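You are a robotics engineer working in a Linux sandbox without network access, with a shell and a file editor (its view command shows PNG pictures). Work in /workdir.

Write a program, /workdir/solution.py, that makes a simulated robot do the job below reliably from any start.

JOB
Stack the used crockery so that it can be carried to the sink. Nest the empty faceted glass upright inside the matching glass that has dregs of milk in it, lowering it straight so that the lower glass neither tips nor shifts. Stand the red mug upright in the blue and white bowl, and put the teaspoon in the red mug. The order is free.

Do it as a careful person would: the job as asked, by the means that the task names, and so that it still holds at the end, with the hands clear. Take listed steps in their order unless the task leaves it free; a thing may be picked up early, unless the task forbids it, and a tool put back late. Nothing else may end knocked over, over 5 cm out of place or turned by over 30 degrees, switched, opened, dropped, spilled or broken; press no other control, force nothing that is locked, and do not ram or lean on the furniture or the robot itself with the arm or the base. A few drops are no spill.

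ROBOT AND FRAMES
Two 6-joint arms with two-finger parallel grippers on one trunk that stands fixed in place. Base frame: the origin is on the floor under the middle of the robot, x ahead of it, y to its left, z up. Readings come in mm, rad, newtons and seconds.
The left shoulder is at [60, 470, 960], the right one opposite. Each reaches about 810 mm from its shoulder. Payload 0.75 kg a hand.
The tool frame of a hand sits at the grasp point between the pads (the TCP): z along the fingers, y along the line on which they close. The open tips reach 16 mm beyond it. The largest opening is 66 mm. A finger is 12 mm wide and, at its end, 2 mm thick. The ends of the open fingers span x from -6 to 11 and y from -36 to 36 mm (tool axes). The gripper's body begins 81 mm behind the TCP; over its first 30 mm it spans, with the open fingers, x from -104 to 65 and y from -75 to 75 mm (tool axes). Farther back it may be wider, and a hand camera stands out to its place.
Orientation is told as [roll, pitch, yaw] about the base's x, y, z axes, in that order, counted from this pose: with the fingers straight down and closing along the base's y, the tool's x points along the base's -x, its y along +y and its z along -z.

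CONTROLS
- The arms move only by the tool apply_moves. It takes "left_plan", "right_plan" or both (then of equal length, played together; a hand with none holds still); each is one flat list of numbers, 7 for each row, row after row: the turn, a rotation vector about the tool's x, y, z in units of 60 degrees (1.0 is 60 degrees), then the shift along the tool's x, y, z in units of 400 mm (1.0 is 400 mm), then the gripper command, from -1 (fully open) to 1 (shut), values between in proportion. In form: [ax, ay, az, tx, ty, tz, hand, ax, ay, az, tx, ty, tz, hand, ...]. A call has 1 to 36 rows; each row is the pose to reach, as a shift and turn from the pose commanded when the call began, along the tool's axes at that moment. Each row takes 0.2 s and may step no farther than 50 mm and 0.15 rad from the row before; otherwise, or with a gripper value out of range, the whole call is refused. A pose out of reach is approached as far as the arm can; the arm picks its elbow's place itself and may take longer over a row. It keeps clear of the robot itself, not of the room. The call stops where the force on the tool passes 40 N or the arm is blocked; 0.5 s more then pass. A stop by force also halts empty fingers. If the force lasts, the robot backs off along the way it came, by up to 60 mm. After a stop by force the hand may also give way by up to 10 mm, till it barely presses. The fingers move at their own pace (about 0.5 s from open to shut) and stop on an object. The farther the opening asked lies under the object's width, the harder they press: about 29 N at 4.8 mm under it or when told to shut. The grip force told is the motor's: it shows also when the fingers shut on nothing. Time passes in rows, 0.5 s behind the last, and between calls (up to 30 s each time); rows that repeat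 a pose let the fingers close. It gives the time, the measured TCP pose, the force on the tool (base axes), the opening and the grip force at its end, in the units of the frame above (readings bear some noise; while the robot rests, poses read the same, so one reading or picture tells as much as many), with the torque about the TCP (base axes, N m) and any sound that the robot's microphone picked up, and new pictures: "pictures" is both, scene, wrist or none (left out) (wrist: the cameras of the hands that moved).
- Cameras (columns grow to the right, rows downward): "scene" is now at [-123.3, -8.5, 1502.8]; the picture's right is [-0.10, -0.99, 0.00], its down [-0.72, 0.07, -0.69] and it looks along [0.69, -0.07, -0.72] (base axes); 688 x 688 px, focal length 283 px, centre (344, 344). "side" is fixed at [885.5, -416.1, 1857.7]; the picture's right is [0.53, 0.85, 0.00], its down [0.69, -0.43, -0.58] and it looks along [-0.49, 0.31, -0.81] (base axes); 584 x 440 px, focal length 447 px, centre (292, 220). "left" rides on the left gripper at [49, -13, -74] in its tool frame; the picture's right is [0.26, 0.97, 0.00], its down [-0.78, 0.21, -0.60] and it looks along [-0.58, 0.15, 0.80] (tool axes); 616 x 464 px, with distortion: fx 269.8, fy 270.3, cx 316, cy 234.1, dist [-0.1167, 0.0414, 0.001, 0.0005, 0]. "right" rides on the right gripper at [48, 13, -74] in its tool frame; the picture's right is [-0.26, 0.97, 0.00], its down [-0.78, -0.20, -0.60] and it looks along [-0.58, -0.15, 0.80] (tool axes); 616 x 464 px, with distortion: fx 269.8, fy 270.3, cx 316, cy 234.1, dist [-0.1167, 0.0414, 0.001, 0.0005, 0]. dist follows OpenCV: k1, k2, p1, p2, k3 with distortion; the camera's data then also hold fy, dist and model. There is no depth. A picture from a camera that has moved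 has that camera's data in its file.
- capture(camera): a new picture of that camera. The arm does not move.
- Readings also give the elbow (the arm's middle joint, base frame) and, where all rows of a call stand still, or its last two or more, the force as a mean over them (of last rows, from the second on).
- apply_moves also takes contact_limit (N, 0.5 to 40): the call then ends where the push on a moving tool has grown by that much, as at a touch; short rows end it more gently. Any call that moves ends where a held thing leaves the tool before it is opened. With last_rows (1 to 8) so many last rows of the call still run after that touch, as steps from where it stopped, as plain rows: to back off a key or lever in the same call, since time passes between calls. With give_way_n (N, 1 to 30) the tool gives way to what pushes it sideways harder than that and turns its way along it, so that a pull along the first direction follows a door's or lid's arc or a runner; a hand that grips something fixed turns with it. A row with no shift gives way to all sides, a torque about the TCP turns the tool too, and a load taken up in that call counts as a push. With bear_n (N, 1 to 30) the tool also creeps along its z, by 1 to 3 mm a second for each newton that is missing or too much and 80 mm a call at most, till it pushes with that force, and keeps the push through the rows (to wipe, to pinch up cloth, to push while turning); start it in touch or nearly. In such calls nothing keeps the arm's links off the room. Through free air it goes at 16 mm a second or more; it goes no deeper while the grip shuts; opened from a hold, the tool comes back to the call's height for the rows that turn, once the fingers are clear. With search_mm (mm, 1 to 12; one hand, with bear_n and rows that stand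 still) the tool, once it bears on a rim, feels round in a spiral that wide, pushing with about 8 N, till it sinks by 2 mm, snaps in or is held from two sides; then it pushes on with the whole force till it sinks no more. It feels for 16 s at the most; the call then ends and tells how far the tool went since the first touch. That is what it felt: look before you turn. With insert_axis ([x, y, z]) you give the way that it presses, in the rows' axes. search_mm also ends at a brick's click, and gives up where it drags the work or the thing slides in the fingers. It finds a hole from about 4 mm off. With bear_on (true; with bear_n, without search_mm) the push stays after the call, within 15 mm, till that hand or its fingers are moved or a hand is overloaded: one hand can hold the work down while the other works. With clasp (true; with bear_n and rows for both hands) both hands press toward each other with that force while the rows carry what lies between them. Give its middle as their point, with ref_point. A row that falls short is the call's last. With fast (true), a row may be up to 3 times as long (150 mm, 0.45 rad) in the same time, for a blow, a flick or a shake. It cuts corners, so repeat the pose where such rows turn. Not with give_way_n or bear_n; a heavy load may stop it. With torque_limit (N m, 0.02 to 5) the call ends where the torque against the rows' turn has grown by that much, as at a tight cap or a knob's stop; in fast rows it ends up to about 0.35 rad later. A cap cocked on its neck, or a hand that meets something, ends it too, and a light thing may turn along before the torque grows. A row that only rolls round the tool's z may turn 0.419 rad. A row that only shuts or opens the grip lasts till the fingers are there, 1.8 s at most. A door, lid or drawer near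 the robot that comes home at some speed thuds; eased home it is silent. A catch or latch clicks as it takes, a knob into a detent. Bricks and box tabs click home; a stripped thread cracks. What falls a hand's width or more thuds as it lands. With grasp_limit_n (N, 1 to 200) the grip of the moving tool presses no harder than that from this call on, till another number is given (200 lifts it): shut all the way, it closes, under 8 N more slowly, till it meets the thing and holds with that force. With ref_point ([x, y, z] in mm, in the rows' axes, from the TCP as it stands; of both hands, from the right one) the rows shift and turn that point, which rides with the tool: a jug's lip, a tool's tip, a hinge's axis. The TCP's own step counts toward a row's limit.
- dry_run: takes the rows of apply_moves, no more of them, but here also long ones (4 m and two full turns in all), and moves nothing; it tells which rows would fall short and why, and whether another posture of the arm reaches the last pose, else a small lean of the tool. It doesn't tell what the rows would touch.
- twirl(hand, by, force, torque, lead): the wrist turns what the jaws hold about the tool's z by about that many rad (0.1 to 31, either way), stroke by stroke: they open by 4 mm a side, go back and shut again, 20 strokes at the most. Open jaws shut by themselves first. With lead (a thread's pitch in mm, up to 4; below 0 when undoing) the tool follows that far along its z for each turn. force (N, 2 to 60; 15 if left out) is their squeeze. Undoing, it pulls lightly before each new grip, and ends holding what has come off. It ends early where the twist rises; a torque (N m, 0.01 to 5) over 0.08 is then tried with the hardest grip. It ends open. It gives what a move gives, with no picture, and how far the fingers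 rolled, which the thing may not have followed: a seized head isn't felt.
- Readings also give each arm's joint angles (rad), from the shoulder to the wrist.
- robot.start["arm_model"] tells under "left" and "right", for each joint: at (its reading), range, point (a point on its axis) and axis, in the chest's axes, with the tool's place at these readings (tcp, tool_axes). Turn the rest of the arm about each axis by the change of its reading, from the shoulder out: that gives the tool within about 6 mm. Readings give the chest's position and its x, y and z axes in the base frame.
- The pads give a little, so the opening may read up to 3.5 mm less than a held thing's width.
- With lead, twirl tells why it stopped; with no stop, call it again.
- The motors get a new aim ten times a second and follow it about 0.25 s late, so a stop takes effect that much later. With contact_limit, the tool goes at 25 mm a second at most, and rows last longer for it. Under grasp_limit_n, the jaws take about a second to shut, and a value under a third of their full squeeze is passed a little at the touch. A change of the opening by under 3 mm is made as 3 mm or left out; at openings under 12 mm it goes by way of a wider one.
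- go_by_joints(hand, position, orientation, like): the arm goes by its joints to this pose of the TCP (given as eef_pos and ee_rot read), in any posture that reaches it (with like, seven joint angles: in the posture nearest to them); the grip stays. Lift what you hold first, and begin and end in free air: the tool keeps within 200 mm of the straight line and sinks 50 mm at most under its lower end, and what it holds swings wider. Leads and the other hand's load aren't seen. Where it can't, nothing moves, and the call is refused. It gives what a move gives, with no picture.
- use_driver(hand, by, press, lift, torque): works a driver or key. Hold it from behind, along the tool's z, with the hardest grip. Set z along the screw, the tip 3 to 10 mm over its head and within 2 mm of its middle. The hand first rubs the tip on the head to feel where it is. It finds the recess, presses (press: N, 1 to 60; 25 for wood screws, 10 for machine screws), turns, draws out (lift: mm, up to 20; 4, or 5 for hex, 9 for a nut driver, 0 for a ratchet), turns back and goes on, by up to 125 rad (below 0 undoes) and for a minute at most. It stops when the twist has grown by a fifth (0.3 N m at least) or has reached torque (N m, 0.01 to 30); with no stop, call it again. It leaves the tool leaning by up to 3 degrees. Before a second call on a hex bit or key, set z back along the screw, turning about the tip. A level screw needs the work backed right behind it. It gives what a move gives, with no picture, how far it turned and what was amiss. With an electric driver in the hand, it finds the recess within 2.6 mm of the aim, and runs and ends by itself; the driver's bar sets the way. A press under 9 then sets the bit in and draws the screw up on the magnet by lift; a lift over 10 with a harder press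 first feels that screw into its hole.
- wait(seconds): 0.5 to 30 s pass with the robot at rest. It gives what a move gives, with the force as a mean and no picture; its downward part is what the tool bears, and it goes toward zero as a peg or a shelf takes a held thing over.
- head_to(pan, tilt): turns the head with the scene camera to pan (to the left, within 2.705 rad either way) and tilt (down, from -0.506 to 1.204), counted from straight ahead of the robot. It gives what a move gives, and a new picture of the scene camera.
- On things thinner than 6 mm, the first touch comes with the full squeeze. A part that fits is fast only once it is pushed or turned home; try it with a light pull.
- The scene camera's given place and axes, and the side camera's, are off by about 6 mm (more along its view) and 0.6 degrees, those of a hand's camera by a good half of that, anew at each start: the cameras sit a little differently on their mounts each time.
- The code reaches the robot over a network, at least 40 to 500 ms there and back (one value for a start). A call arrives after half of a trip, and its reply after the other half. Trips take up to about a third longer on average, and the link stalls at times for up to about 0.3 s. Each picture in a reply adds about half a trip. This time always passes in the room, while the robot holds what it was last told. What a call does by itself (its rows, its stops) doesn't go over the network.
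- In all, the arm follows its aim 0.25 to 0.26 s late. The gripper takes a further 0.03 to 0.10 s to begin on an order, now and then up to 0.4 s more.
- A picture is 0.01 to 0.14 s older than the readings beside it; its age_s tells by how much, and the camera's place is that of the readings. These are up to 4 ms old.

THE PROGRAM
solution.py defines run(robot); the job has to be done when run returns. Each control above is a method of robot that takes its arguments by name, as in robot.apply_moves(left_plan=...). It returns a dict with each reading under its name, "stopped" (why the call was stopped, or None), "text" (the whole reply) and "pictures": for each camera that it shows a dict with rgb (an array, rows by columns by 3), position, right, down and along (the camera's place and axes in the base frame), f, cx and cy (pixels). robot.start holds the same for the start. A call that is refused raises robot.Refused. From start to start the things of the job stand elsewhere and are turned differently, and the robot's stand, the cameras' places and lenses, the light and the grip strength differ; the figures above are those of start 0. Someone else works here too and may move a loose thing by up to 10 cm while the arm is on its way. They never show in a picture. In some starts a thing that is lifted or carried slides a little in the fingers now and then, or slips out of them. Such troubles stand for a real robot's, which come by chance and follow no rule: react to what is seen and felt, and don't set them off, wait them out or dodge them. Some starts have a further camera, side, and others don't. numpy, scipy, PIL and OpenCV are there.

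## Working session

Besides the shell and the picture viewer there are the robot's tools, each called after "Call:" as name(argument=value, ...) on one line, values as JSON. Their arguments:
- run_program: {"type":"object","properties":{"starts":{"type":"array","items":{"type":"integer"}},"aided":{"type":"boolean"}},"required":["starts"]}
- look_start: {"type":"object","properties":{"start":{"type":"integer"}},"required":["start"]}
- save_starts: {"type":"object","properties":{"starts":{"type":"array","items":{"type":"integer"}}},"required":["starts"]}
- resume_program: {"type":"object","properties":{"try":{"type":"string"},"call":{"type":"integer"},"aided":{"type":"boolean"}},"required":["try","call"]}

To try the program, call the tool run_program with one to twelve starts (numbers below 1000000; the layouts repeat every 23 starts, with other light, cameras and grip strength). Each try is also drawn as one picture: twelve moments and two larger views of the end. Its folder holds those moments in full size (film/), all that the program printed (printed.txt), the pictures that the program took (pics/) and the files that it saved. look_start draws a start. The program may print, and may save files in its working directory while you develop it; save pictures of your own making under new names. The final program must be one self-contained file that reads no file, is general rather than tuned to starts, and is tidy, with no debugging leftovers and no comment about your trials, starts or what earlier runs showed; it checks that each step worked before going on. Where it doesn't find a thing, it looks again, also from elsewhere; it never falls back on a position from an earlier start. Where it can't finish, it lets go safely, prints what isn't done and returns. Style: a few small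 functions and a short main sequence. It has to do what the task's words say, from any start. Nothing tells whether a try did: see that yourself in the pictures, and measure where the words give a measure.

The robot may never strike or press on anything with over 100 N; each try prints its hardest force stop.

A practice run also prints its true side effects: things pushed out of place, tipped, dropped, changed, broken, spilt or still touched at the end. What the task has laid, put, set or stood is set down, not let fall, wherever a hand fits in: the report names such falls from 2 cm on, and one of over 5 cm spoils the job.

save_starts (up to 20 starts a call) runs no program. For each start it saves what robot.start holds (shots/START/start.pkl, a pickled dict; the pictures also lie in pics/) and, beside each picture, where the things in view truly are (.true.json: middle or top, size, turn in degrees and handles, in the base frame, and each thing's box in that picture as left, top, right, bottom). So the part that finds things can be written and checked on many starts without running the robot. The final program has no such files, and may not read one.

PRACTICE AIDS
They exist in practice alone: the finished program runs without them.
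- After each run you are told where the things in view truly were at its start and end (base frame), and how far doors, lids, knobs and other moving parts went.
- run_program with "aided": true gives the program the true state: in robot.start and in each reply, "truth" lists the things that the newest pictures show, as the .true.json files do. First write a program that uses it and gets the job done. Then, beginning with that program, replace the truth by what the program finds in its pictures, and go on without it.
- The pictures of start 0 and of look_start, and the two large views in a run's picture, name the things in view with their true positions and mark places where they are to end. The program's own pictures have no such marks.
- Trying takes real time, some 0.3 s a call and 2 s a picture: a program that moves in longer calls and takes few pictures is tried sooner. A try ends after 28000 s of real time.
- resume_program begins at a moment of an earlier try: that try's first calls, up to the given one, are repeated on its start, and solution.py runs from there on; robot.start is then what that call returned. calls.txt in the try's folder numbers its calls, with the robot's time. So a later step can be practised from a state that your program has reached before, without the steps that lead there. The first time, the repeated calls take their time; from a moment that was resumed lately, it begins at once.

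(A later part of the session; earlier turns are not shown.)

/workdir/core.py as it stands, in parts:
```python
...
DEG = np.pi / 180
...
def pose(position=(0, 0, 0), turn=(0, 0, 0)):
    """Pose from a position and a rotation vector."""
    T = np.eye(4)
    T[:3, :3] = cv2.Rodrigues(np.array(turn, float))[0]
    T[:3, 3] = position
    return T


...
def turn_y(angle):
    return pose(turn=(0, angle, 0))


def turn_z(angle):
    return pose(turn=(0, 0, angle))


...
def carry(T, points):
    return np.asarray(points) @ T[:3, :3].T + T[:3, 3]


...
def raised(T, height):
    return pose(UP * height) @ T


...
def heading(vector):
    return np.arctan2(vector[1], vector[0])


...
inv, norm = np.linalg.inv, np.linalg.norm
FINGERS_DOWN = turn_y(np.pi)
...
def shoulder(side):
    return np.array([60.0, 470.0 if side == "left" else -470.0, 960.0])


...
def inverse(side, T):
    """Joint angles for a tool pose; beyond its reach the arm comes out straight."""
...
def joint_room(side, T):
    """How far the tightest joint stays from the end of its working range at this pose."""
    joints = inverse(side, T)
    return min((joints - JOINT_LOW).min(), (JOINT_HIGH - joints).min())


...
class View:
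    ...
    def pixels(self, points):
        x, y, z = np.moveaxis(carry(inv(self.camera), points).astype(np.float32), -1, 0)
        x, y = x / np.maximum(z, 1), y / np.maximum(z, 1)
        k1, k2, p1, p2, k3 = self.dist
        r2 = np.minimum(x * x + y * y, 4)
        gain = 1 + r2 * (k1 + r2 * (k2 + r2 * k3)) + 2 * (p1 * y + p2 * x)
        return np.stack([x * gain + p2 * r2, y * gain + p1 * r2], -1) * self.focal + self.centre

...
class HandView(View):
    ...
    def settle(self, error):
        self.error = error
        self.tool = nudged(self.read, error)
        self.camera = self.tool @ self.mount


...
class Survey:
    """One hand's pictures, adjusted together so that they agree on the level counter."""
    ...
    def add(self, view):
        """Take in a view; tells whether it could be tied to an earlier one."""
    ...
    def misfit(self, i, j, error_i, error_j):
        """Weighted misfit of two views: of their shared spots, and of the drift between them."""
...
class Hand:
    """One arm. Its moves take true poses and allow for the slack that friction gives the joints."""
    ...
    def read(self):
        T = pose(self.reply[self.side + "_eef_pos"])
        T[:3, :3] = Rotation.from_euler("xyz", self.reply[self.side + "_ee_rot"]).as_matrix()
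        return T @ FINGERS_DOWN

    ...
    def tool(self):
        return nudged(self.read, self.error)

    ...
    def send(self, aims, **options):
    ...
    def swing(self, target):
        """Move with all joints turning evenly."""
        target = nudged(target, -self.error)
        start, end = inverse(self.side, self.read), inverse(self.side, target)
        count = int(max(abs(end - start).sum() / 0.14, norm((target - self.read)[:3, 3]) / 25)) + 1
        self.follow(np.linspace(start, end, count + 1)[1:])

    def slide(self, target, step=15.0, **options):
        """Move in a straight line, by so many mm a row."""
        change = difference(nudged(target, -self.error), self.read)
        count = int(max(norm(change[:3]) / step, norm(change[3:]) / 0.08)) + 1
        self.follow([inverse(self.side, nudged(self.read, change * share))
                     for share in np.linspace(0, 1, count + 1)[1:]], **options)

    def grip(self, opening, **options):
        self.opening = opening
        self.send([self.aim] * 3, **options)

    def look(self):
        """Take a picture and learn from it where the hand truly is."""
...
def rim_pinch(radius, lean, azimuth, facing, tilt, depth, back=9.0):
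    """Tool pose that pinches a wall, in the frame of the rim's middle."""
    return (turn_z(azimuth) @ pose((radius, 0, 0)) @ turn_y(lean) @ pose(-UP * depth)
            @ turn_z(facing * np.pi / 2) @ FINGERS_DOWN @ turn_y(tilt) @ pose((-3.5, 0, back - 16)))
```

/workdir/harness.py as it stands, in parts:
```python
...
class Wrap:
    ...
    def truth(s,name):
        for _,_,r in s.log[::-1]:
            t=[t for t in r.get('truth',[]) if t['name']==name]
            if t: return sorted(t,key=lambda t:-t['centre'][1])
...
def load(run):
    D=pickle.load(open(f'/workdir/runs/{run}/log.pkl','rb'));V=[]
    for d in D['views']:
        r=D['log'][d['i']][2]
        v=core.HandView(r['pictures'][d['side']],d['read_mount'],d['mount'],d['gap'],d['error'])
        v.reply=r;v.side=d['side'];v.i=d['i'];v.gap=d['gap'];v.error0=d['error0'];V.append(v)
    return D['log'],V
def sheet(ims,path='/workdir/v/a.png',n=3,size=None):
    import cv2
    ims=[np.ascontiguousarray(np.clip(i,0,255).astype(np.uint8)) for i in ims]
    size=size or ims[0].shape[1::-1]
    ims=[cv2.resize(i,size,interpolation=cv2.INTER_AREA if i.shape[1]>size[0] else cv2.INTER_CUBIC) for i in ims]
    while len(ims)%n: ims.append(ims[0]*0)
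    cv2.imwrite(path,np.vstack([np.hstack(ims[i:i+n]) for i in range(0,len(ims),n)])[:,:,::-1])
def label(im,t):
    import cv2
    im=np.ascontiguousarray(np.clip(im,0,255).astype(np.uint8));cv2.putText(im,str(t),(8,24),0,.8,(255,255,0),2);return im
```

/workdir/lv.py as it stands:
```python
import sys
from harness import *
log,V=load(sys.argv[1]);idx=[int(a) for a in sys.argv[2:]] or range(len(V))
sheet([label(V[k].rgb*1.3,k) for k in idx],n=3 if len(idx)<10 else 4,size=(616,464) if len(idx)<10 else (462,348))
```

View /workdir/v/a.png

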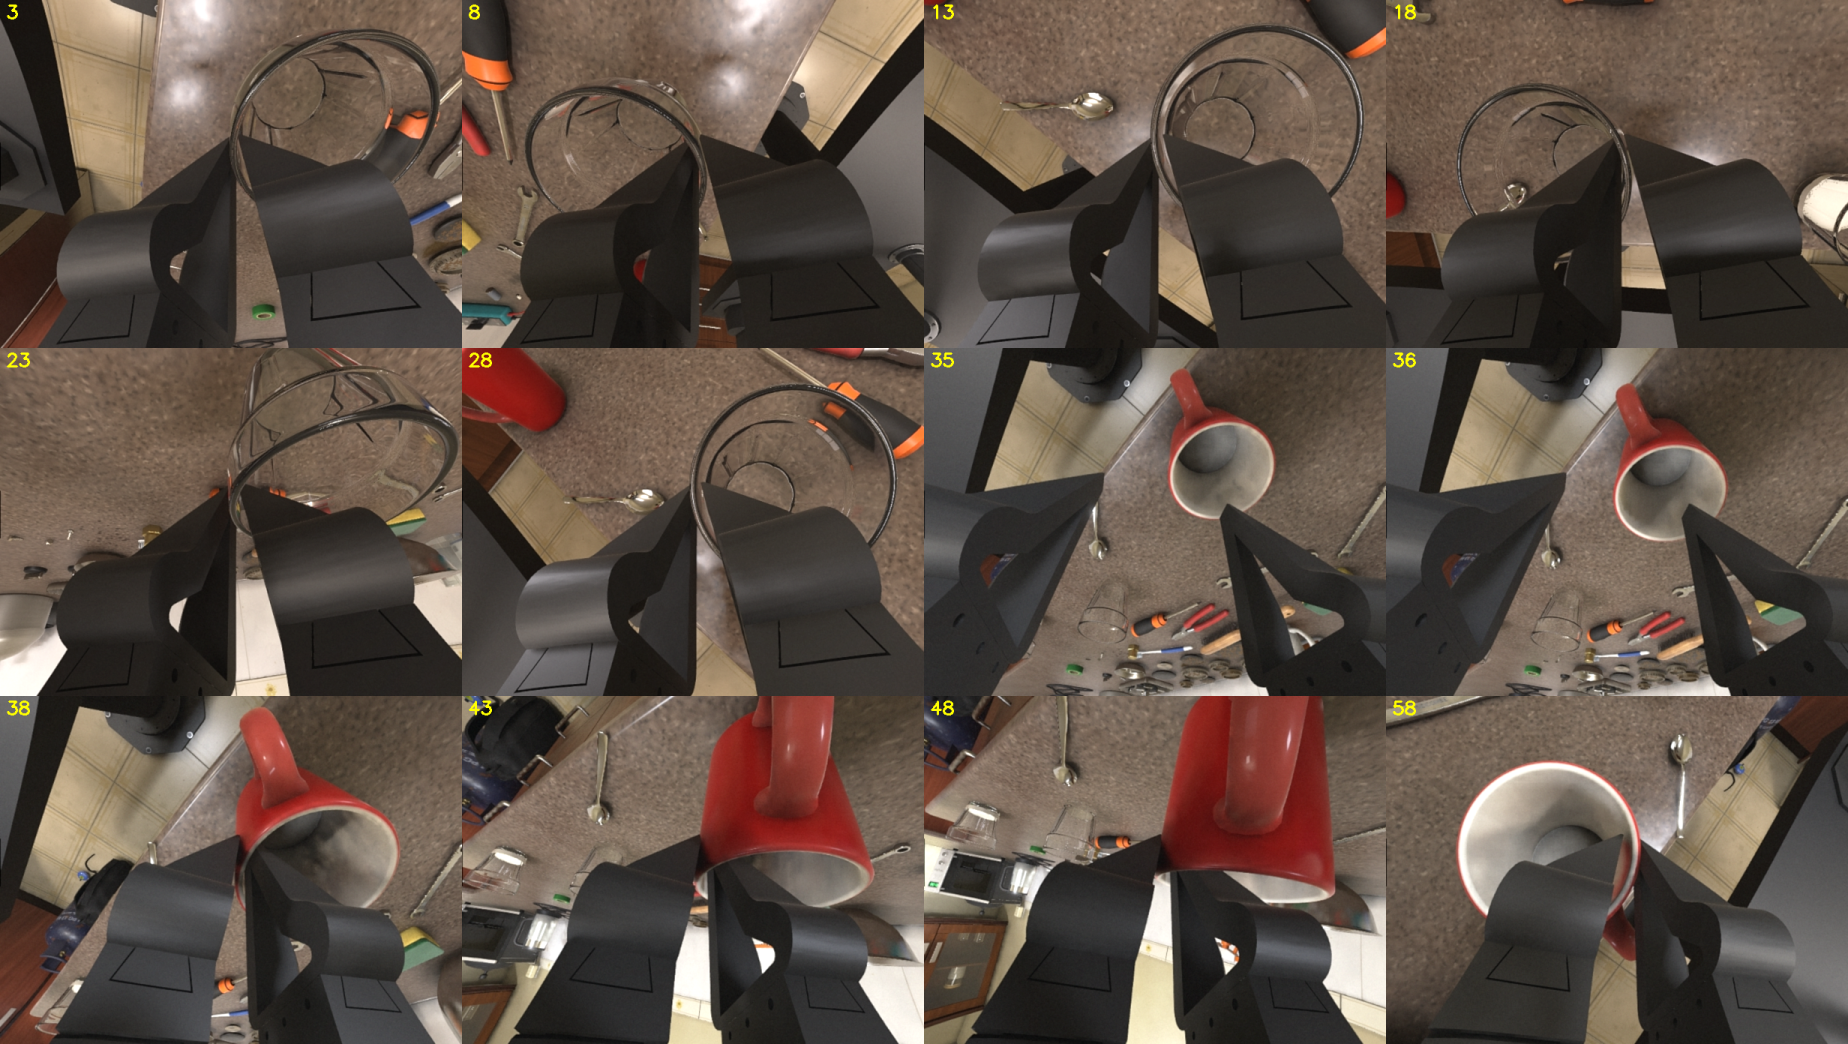

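```bash
cd /workdir
cat > solution.py <<'E'
import sys; sys.path.insert(0,'/workdir')
from harness import *
from core import *
def say(robot,hand,name,tag,k=0):
    t=robot.truth(name);r=hand.reply
    print(tag,'view',len(robot.views)-1,[(x['centre'],x['yaw'],x['tilt']) for x in t],'tcp',hand.tool[:3,3],'gap',hand.gap,'F',r[hand.side+'_contact_force'])
def rim(robot,hand,name,top,radius,cfg,goal,heights):
    daz,facing,tilt,depth,back=cfg
    t=robot.truth(name)[0]
    c=np.array(t['centre'],float);c[2]=top
    if name=='mug': c[:2]-=19*np.array([np.cos(t['yaw']*DEG),np.sin(t['yaw']*DEG)])
    P=lambda c:pose(c)@rim_pinch(radius,0.0,heading(shoulder(hand.side)-c)+daz*DEG,facing,tilt*DEG,depth,back)
    G=P(c)
    hand.swing(raised(G,80));hand.look()
    hand.slide(pose((0,25,50))@G);hand.look()
    hand.opening=30
    hand.slide(raised(G,35));hand.slide(G,8)
    hand.grip(0);hand.slide(raised(G,40),10);hand.look();say(robot,hand,name,'lift')
    g=np.array([*goal[:2],top]);H=P(g)
    hand.slide(raised(G,95),10);hand.look()
    o=-H[:3,1]*np.sign(H[:3,1]@(H[:3,3]-g))
    hand.swing(pose(o*90)@raised(H,heights[0]));hand.look()
    hand.slide(pose(-H[:3,0]*[1,1,0]*50)@raised(H,heights[0]));hand.look()
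    for z in heights:
        hand.slide(raised(H,z),5);hand.look();say(robot,hand,name,z)
    hand.grip(24);hand.look();say(robot,hand,name,'open')
    hand.slide(raised(hand.tool,60));hand.grip(66);hand.look();say(robot,hand,name,'up')
@wrap
def run(robot):
    R,L=Hand(robot,'right'),Hand(robot,'left')
    rim(robot,R,'faceted glass',1010,40.5,(0,1,0,9,9),robot.truth('faceted glass')[1]['centre'],[105,100,70,50,40,34,28,22])
    R.swing(pose(shoulder('right')+(240,0,200))@FINGERS_DOWN)
    b=robot.truth('cereal bowl')[0]['centre']
    for dz in (200,170):
        L.swing(pose((b[0]-60,b[1],920+dz))@FINGERS_DOWN);L.look()
    rim(robot,L,'mug',1015,37,(70,-1,20,10,10),b,[85,80,40,20,14,10,6])
    t=robot.truth('teaspoon')[0];S=pose([*t['centre'][:2],920])@turn_z(t['yaw']*DEG)
    for facing,tilt in [(1,-35),(-1,20)]:
        G=S@pose((-48,0,0))@turn_z(0 if facing>0 else np.pi)@FINGERS_DOWN@turn_y(tilt*DEG)@pose((-3.5,0,-16))
        if facing<0: G=S@pose((-48,0,0))@turn_z(np.pi)@FINGERS_DOWN@turn_y(tilt*DEG)@pose((-3.5,0,-16))
        G=raised(G,5*abs(np.sin(tilt*DEG)))
        print(G[:3,0],G[:3,2],inverse('left',G),joint_room('left',raised(G,80)))
        if joint_room('left',raised(G,80))<-0.1: continue
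        L.swing(raised(G,130));L.look();L.slide(raised(G,70));L.look();L.opening=30;L.slide(raised(G,25));L.look()
        L.slide(raised(G,0.5),5);L.look();L.grip(0);L.look();say(robot,L,'teaspoon','shut')
        L.slide(raised(G,40),8);L.look();say(robot,L,'teaspoon','lift');robot.capture(camera='scene')
        if facing>0: L.slide(raised(G,2),8);L.grip(30);L.slide(raised(G,130));L.grip(66)
    hold=inv(G)@S
    for lean in (0,):
        W=pose([b[0],b[1],940])@turn_z(heading(np.array(b)-shoulder('left')))@turn_y(np.pi/2+25*DEG)@pose((-70,0,-7))
        print(inverse('left',W@inv(hold)),inverse('left',raised(W@inv(hold),110)))
        L.slide(raised(G,150));L.look()
        L.swing(raised(W@inv(hold),130));L.look();robot.capture(camera='scene');say(robot,L,'teaspoon','over')
    L.swing(raised(G,150));L.slide(raised(G,2),10);L.grip(30);L.slide(raised(G,100));L.grip(66)
    T=pose((400,200,1000))@FINGERS_DOWN
    L.swing(raised(T,130));L.grip(0);L.slide(raised(T,-50));L.look()
    a0=L.aim;L.slide(raised(T,-84),3,contact_limit=4);print('aim',a0[:3,3],L.aim[:3,3],L.read[:3,3],L.tool[:3,3],L.reply['text'][:100],{k:v for k,v in L.reply.items() if 'left' not in k and 'right' not in k and k not in('text','truth')})
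    L.send([L.aim]*2);print(L.read[:3,3],L.reply['left_contact_force'])
    L.send([raised(L.aim,15),raised(L.aim,30),raised(L.aim,45)]);print(L.read[:3,3])
E
```

```text
(no output)
```

Call:
run_program(starts=[2], aided=true)

```text
start 2: the program crashed; ended at 183 s after 101 calls; force stops 1, the hardest at 44 N; side effects: none; picture: runs/008_start2/film.png
truly, at the start (base frame, mm): faceted glass middle [485.0, -198.0, 965.0], turned -20.0 degrees; faceted glass middle [435.0, -442.0, 965.0], turned 76.0 degrees; mug middle [422.0, 134.0, 967.0], turned 160.0 degrees; cereal bowl middle [436.0, 358.0, 954.0], turned -169.0 degrees; teaspoon middle [409.0, -57.0, 927.0], turned -55.0 degrees; black probe middle [645.0, 428.0, 926.0], turned -90.0 degrees; red probe middle [670.0, 428.0, 926.0], turned -90.0 degrees
truly, at the end (base frame, mm): faceted glass middle [436.0, -442.0, 992.0], turned -55.0 degrees; faceted glass middle [436.0, -442.0, 965.0], turned 73.0 degrees; mug middle [423.0, 355.0, 981.0], turned -172.0 degrees; cereal bowl middle [436.0, 357.0, 954.0], turned -169.0 degrees; teaspoon middle [414.0, -54.0, 927.0], turned -53.0 degrees; spanner middle [675.0, 60.0, 924.0], turned -107.0 degrees
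truly, parts that move: tool drawer slides from 0 (shut) to 420 (open) mm: 0 at the start, 0 to 0 on the way, 0 at the end; multimeter dial turns from -90 (shut) to 90 (open) degrees: 0 at the start, 0 to 0 on the way, 0 at the end; crockery door turns from 0 (shut) to 100 (open) degrees: 0 at the start, 0 to 0 on the way, 0 at the end
83.0], -174.0, 3)] tcp [ 409.7  330.7 1025.5] gap 5.6 F [2.3, 0.6, 4.9]
10 view 29 [([420.0, 353.0, 982.0], -174.0, 3)] tcp [ 411.1  330.7 1024.2] gap 5.6 F [4.5, -2.4, 14.4]
6 view 30 [([420.0, 353.0, 982.0], -174.0, 3)] tcp [ 411.4  330.1 1023.4] gap 5.6 F [5.5, -2.0, 19.8]
open view 31 [([423.0, 355.0, 981.0], -172.0, 5)] tcp [ 410.6  331.4 1018.2] gap 23.8 F [1.4, -0.8, 6.6]
up view 32 [([423.0, 355.0, 981.0], -172.0, 5)] tcp [ 408.3  331.8 1073.7] gap 65.5 F [3.7, -2.5, -4.7]
[-0.5  0.7 -0.6] [ 0.3 -0.5 -0.8] [-1.   0.4  1.5  0.   0.6 -0.1] 0.6414367184726162
shut view 37 [([406.0, -59.0, 928.0], -54.0, 1)] tcp [370.7 -17.1 939.2] gap 8.1 F [-4.1, 0.4, 8.4]
lift view 38 [([412.0, -55.0, 964.0], -54.0, 2)] tcp [377.  -12.9 976.1] gap 8.1 F [-0.4, -1.0, -9.0]
[ 0.5 -0.8  0.3] [ 0.2 -0.3 -0.9] [-1.   0.6  1.2  0.   1.   3.1] -0.15795040815928063
[-0.3  1.3  0.2 -3.1  2.9  0. ] [-0.3  1.1  0.2 -3.1  2.8  0. ]
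over view 40 [([414.0, -54.0, 927.0], -53.0, 0)] tcp [ 315.2   94.8 1177.6] gap 66.1 F [8.3, -7.2, 4.2]
Traceback (most recent call last):
  File "/workdir/harness.py", line 22, in run
    try: fn(w)
         ~~^^^
  File "solution.py", line 54, in run
    L.swing(raised(G,150));L.slide(raised(G,2),10);L.grip(30);L.slide(raised(G,100));L.grip(66)
    ~~~~~~~^^^^^^^^^^^^^^^
  File "/workdir/core.py", line 373, in swing
    self.follow(np.linspace(start, end, count + 1)[1:])
    ~~~~~~~~~~~^^^^^^^^^^^^^^^^^^^^^^^^^^^^^^^^^^^^^^^^
  File "/workdir/core.py", line 364, in follow
    self.send(aims + aims[-1:], **options)
    ~~~~~~~~~^^^^^^^^^^^^^^^^^^^^^^^^^^^^^
  File "/workdir/core.py", line 347, in send
    self.reply = self.robot.apply_moves(
                 ~~~~~~~~~~~~~~~~~~~~~~^
  File "/workdir/harness.py", line 10, in g
    r=f(**k);s.log.append((n,{a:b for a,b in k.items() if 'plan' not in a},r));s.last=r;return r
Refused: row 1 steps farther than a row can; nothing moved
```

```bash
cd /workdir; head -34 runs/008_start2/printed.txt | cut -c1-260; python3 lv.py 008_start2 4 5 6 9 12 16 22 23 25 32 34 38
```

```text
lift view 2 [([486.0, -204.0, 1002.0], -28.0, 1), ([435.0, -442.0, 965.0], 76.0, 0)] tcp [ 452.1 -224.4 1043.2] gap 3.1 F [-16.6, -10.3, -11.4]
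105 view 6 [([435.0, -442.0, 965.0], 76.0, 0), ([435.0, -444.0, 1073.0], -56.0, 1)] tcp [ 395.7 -450.8 1121.1] gap 3.1 F [8.0, 0.1, -2.0]
100 view 7 [([435.0, -440.0, 1060.0], -57.0, 3), ([435.0, -442.0, 965.0], 76.0, 0)] tcp [ 395.9 -447.2 1108.4] gap 3.1 F [14.9, 0.9, 7.0]
70 view 8 [([434.0, -442.0, 1029.0], -57.0, 3), ([435.0, -442.0, 965.0], 76.0, 0)] tcp [ 395.  -449.3 1080.9] gap 3.1 F [13.9, -0.3, 3.8]
50 view 9 [([435.0, -442.0, 965.0], 76.0, 0), ([436.0, -443.0, 1007.0], -58.0, 4)] tcp [ 395.5 -451.3 1070.1] gap 3.1 F [15.1, -0.2, 3.6]
40 view 10 [([435.0, -442.0, 996.0], -58.0, 2), ([435.0, -442.0, 965.0], 75.0, 1)] tcp [ 395.2 -449.6 1062. ] gap 3.4 F [3.5, -1.4, 23.6]
34 view 11 [([434.0, -442.0, 997.0], -59.0, 2), ([435.0, -442.0, 966.0], 74.0, 1)] tcp [ 395.4 -449.4 1058.7] gap 3.4 F [0.4, -2.8, 33.3]
STOP stopped in row 7 (right hand): the force on the tool passed its limit at 44 N (the readings are from after the stop); the commanded pose is now the measured one time: 49.3
left_eef_pos: [299.8, 470.8, 1158.0]
left_ee_rot: [0.0, 0.01, -0.002]
left_contact_force: [-0.1, -0.3, 0.4]
left_torque: [-0.03, 0.0, -0.01]
left_finger_gap: 66.1
left_gripper_force: 0.0
left_joint angles: [-0.002, -0.335, 0.0, 1.585, 0.0, 1.902, -0.005]
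left_elbow: [17.0, 470.1, 1263.1]
right_eef_pos: [393.2, -444.6, 1033.8]
right_ee_rot: [0.122, 0.038, -1.571]
right_contact_force: [-2
28 view 12 [([434.0, -442.0, 996.0], -59.0, 2), ([435.0, -442.0, 966.0], 74.0, 1)] tcp [ 395.3 -449.4 1057.3] gap 3.4 F [-2.3, -0.3, 2.0]
22 view 13 [([436.0, -443.0, 1003.0], -59.0, 5), ([436.0, -443.0, 965.0], 74.0, 0)] tcp [ 396.4 -450.  1062.8] gap 3.1 F [3.5, -1.3, 22.5]
open view 14 [([436.0, -442.0, 992.0], -55.0, 0), ([436.0, -442.0, 965.0], 73.0, 0)] tcp [ 395.9 -450.2 1056. ] gap 24.1 F [0.4, 0.0, 5.7]
up view 15 [([436.0, -442.0, 992.0], -55.0, 0), ([436.0, -442.0, 965.0], 73.0, 0)] tcp [ 396.8 -450.9 1136.7] gap 66.1 F [-10.0, -1.5, -9.3]
lift view 20 [([419.0, 133.0, 1000.0], 162.0, 4)] tcp [ 404.5  116.5 1046.2] gap 5.6 F [1.2, -1.1, -11.5]
85 view 24 [([417.0, 353.0, 1054.0], -174.0, 4)] tcp [ 407.4  332.  1095. ] gap 5.6 F [-11.6, 5.0, -11.5]
80 view 25 [([419.0, 352.0, 1050.0], -174.0, 4)] tcp [ 409.7  331.5 1092.2] gap 5.6 F [-0.3, 0.6, 3.7]
40 view 26 [([419.0, 353.0, 1007.0], -173.0, 3)] tcp [ 410.1  331.7 1049.6] gap 5.6 F [0.3, 0.8, 4.0]
20 view 27 [([419.0, 355.0, 988.0], -174.0, 4)] tcp [ 410.1  332.6 1030.7] gap 5.6 F [0.8, 0.2, 5.2]
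14 view 28 [([419.0, 353.0, 983.0], -174.0, 3)] tcp [ 409.7  330.7 1025.5] gap 5.6 F [2.3, 0.6, 4.9]
10 view 29 [([420.0, 353.0, 982.0], -174.0, 3)] tcp [ 411.1  330.7 1024.2] gap 5.6 F [4.5, -2.4, 14.4]
6 view 30 [([420.0, 353.0, 982.0], -174.0, 3)] tcp [ 411.4  330.1 1023.4] gap 5.6 F [5.5, -2.0, 19.8]
open view 31 [([423.0, 355.0, 981.0], -172.0, 5)] tcp [ 410.6  331.4 1018.2] gap 23.8 F [1.4, -0.8, 6.6]
up view 32 [([423.0, 355.0, 981.0], -172.0, 5)] tcp [ 408.3  331.8 1073.7] gap 65.5 F [3.7, -2.5, -4.7]
[-0.5  0.7 -0.6] [ 0.3 -0.5 -0.8] [-1.   0.4  1.5  0.   0.6 -0.1] 0.6414367184726162
```

View /workdir/v/a.png

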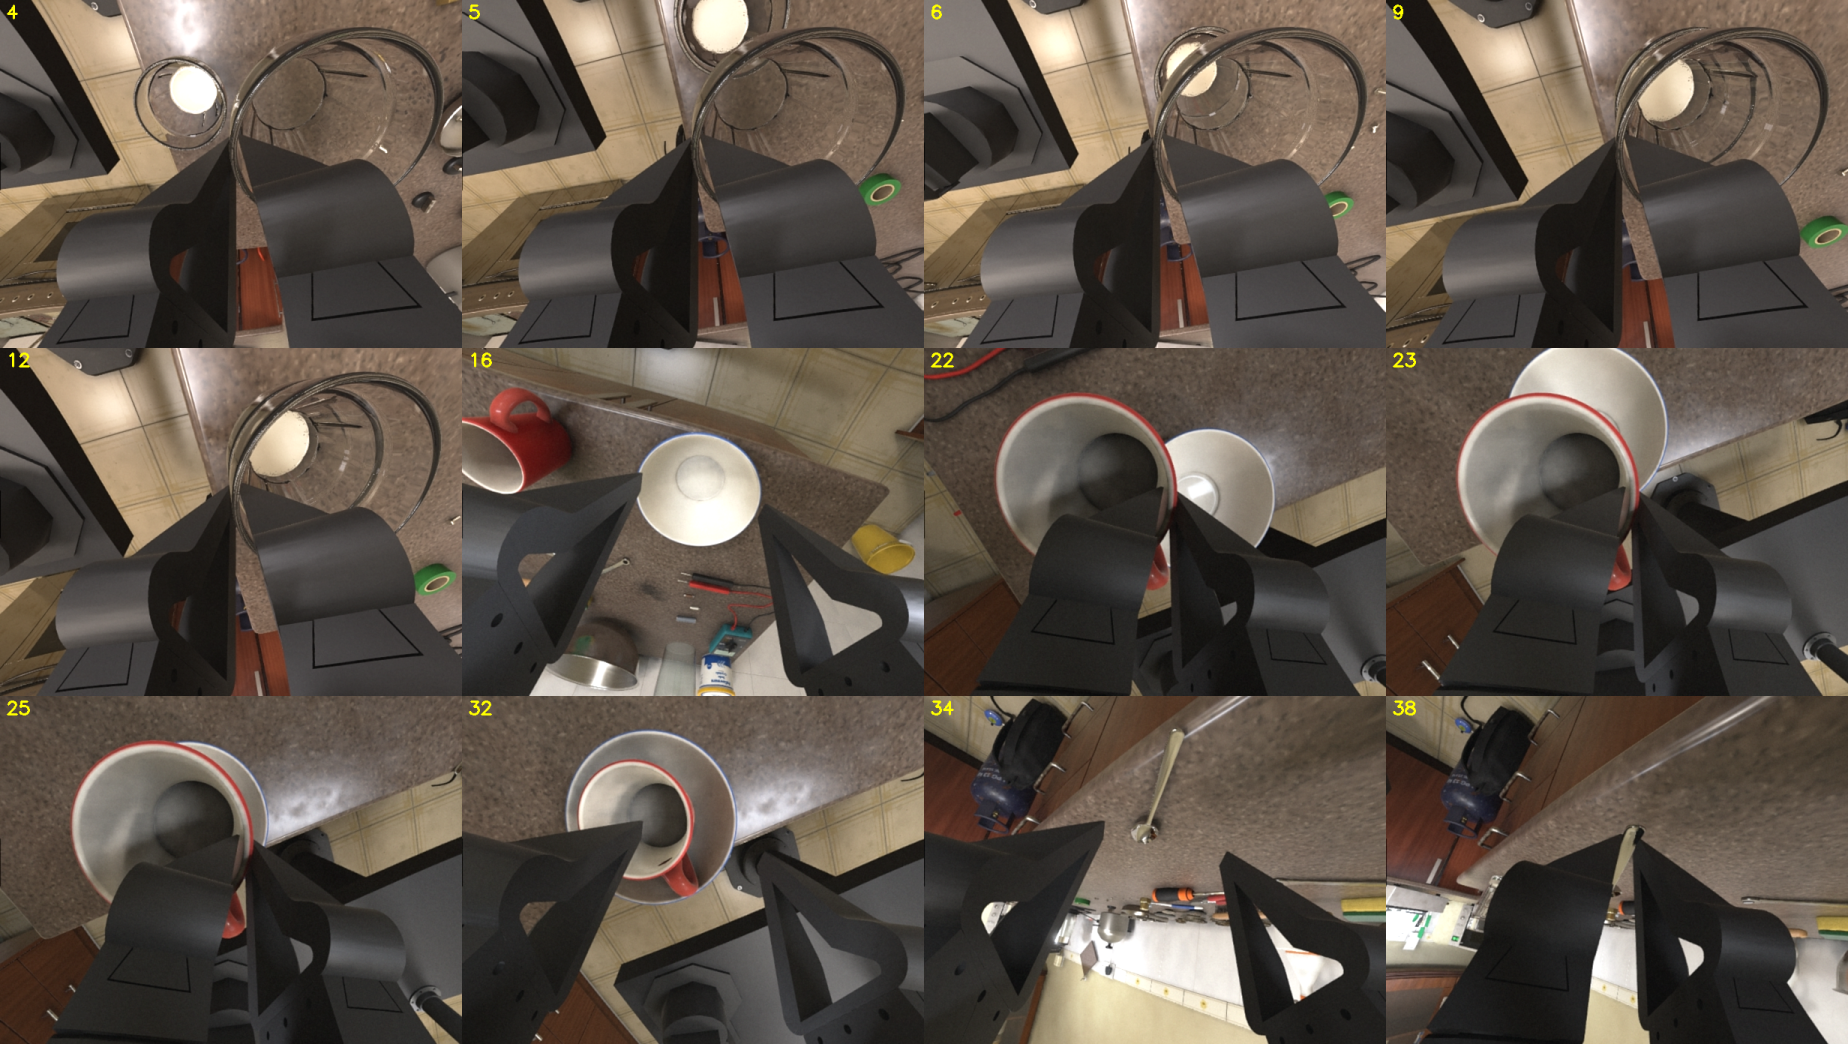

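```bash
cd /workdir
cat > t7.py <<'E'
from harness import *
from core import *
log,V=load('008_start2')
S=Survey();e=np.zeros(6);ims=[]
for k,v in enumerate(V[:16]):
    v.settle(e);S.add(v);e=v.error
    print(k,e[:3],e[3:]/DEG,[(p[0].item(),len(r[0]),np.sqrt(np.mean(S.misfit(*p,S.views[p[0]].error,e)**2)).round(2).item()) for p,r in S.matches.items() if p[1]==k])
    im=v.rgb.copy()
    for n,(p,r) in enumerate([x for x in S.matches.items() if x[0][1]==k]):
        for u in v.pixels(carry(v.camera,r[1])): cv2.circle(im,tuple(u.astype(int)),3,[(0,255,0),(255,0,0),(0,100,255)][n],-1)
    ims.append(label(im,k))
sheet(ims[2:11])
E
python3 t7.py
```

```text
0 [0. 0. 0.] [0. 0. 0.] []
1 [ 0.   0.  -1.1] [-1.1  0.2  2.7] [(0, 91, 0.12)]
2 [ 0.  -0.  -1.9] [-1.1  1.4  1.4] [(1, 30, 0.53), (0, 24, 0.33)]
3 [-0.6 -0.5 -2.4] [-0.9  0.9  1. ] [(0, 32, 0.36), (1, 12, 0.22), (2, 23, 0.43)]
4 [-1.1 -0.9 -1.9] [-0.8  1.7  3. ] [(0, 15, 0.67)]
5 [-0.9 -0.8 -1.8] [-0.8  1.7  3. ] []
6 [ 1.4 -2.9  6.2] [-3.9  1.9  4.1] [(5, 12, 2.26)]
7 [ 1.5 -2.7  6.5] [-3.7  2.4  4.1] [(6, 35, 0.38)]
8 [ 1.6 -2.8 10.4] [-2.9  4.1  4.2] [(7, 18, 1.43), (6, 17, 0.58), (5, 12, 0.61)]
9 [ 1.5 -4.4 22.8] [-2.2  2.8  4.5] [(8, 23, 1.95), (7, 15, 0.96), (6, 17, 1.42)]
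10 [ 1.  -4.7 25.2] [-2.4  3.   4.4] [(9, 29, 2.23), (8, 15, 1.06), (7, 14, 1.83)]
11 [ 1.6 -5.1 25.3] [-2.2  3.6  4.3] [(10, 52, 0.87), (9, 30, 1.4), (7, 12, 2.21)]
12 [ 2.1 -4.8 23.5] [-2.1  3.8  4.1] [(11, 78, 0.95), (10, 44, 1.02), (7, 13, 1.48)]
13 [ 3.  -4.6 24. ] [-2.1  2.9  3.9] [(10, 35, 0.72), (12, 35, 1.16)]
14 [ 2.7 -4.5 25.4] [-2.1  3.8  3.9] [(12, 60, 0.41), (11, 56, 0.72)]
15 [ 6.2 -4.3 25.3] [-1.7  0.9  3.8] [(6, 18, 1.74), (7, 17, 2.03)]
```

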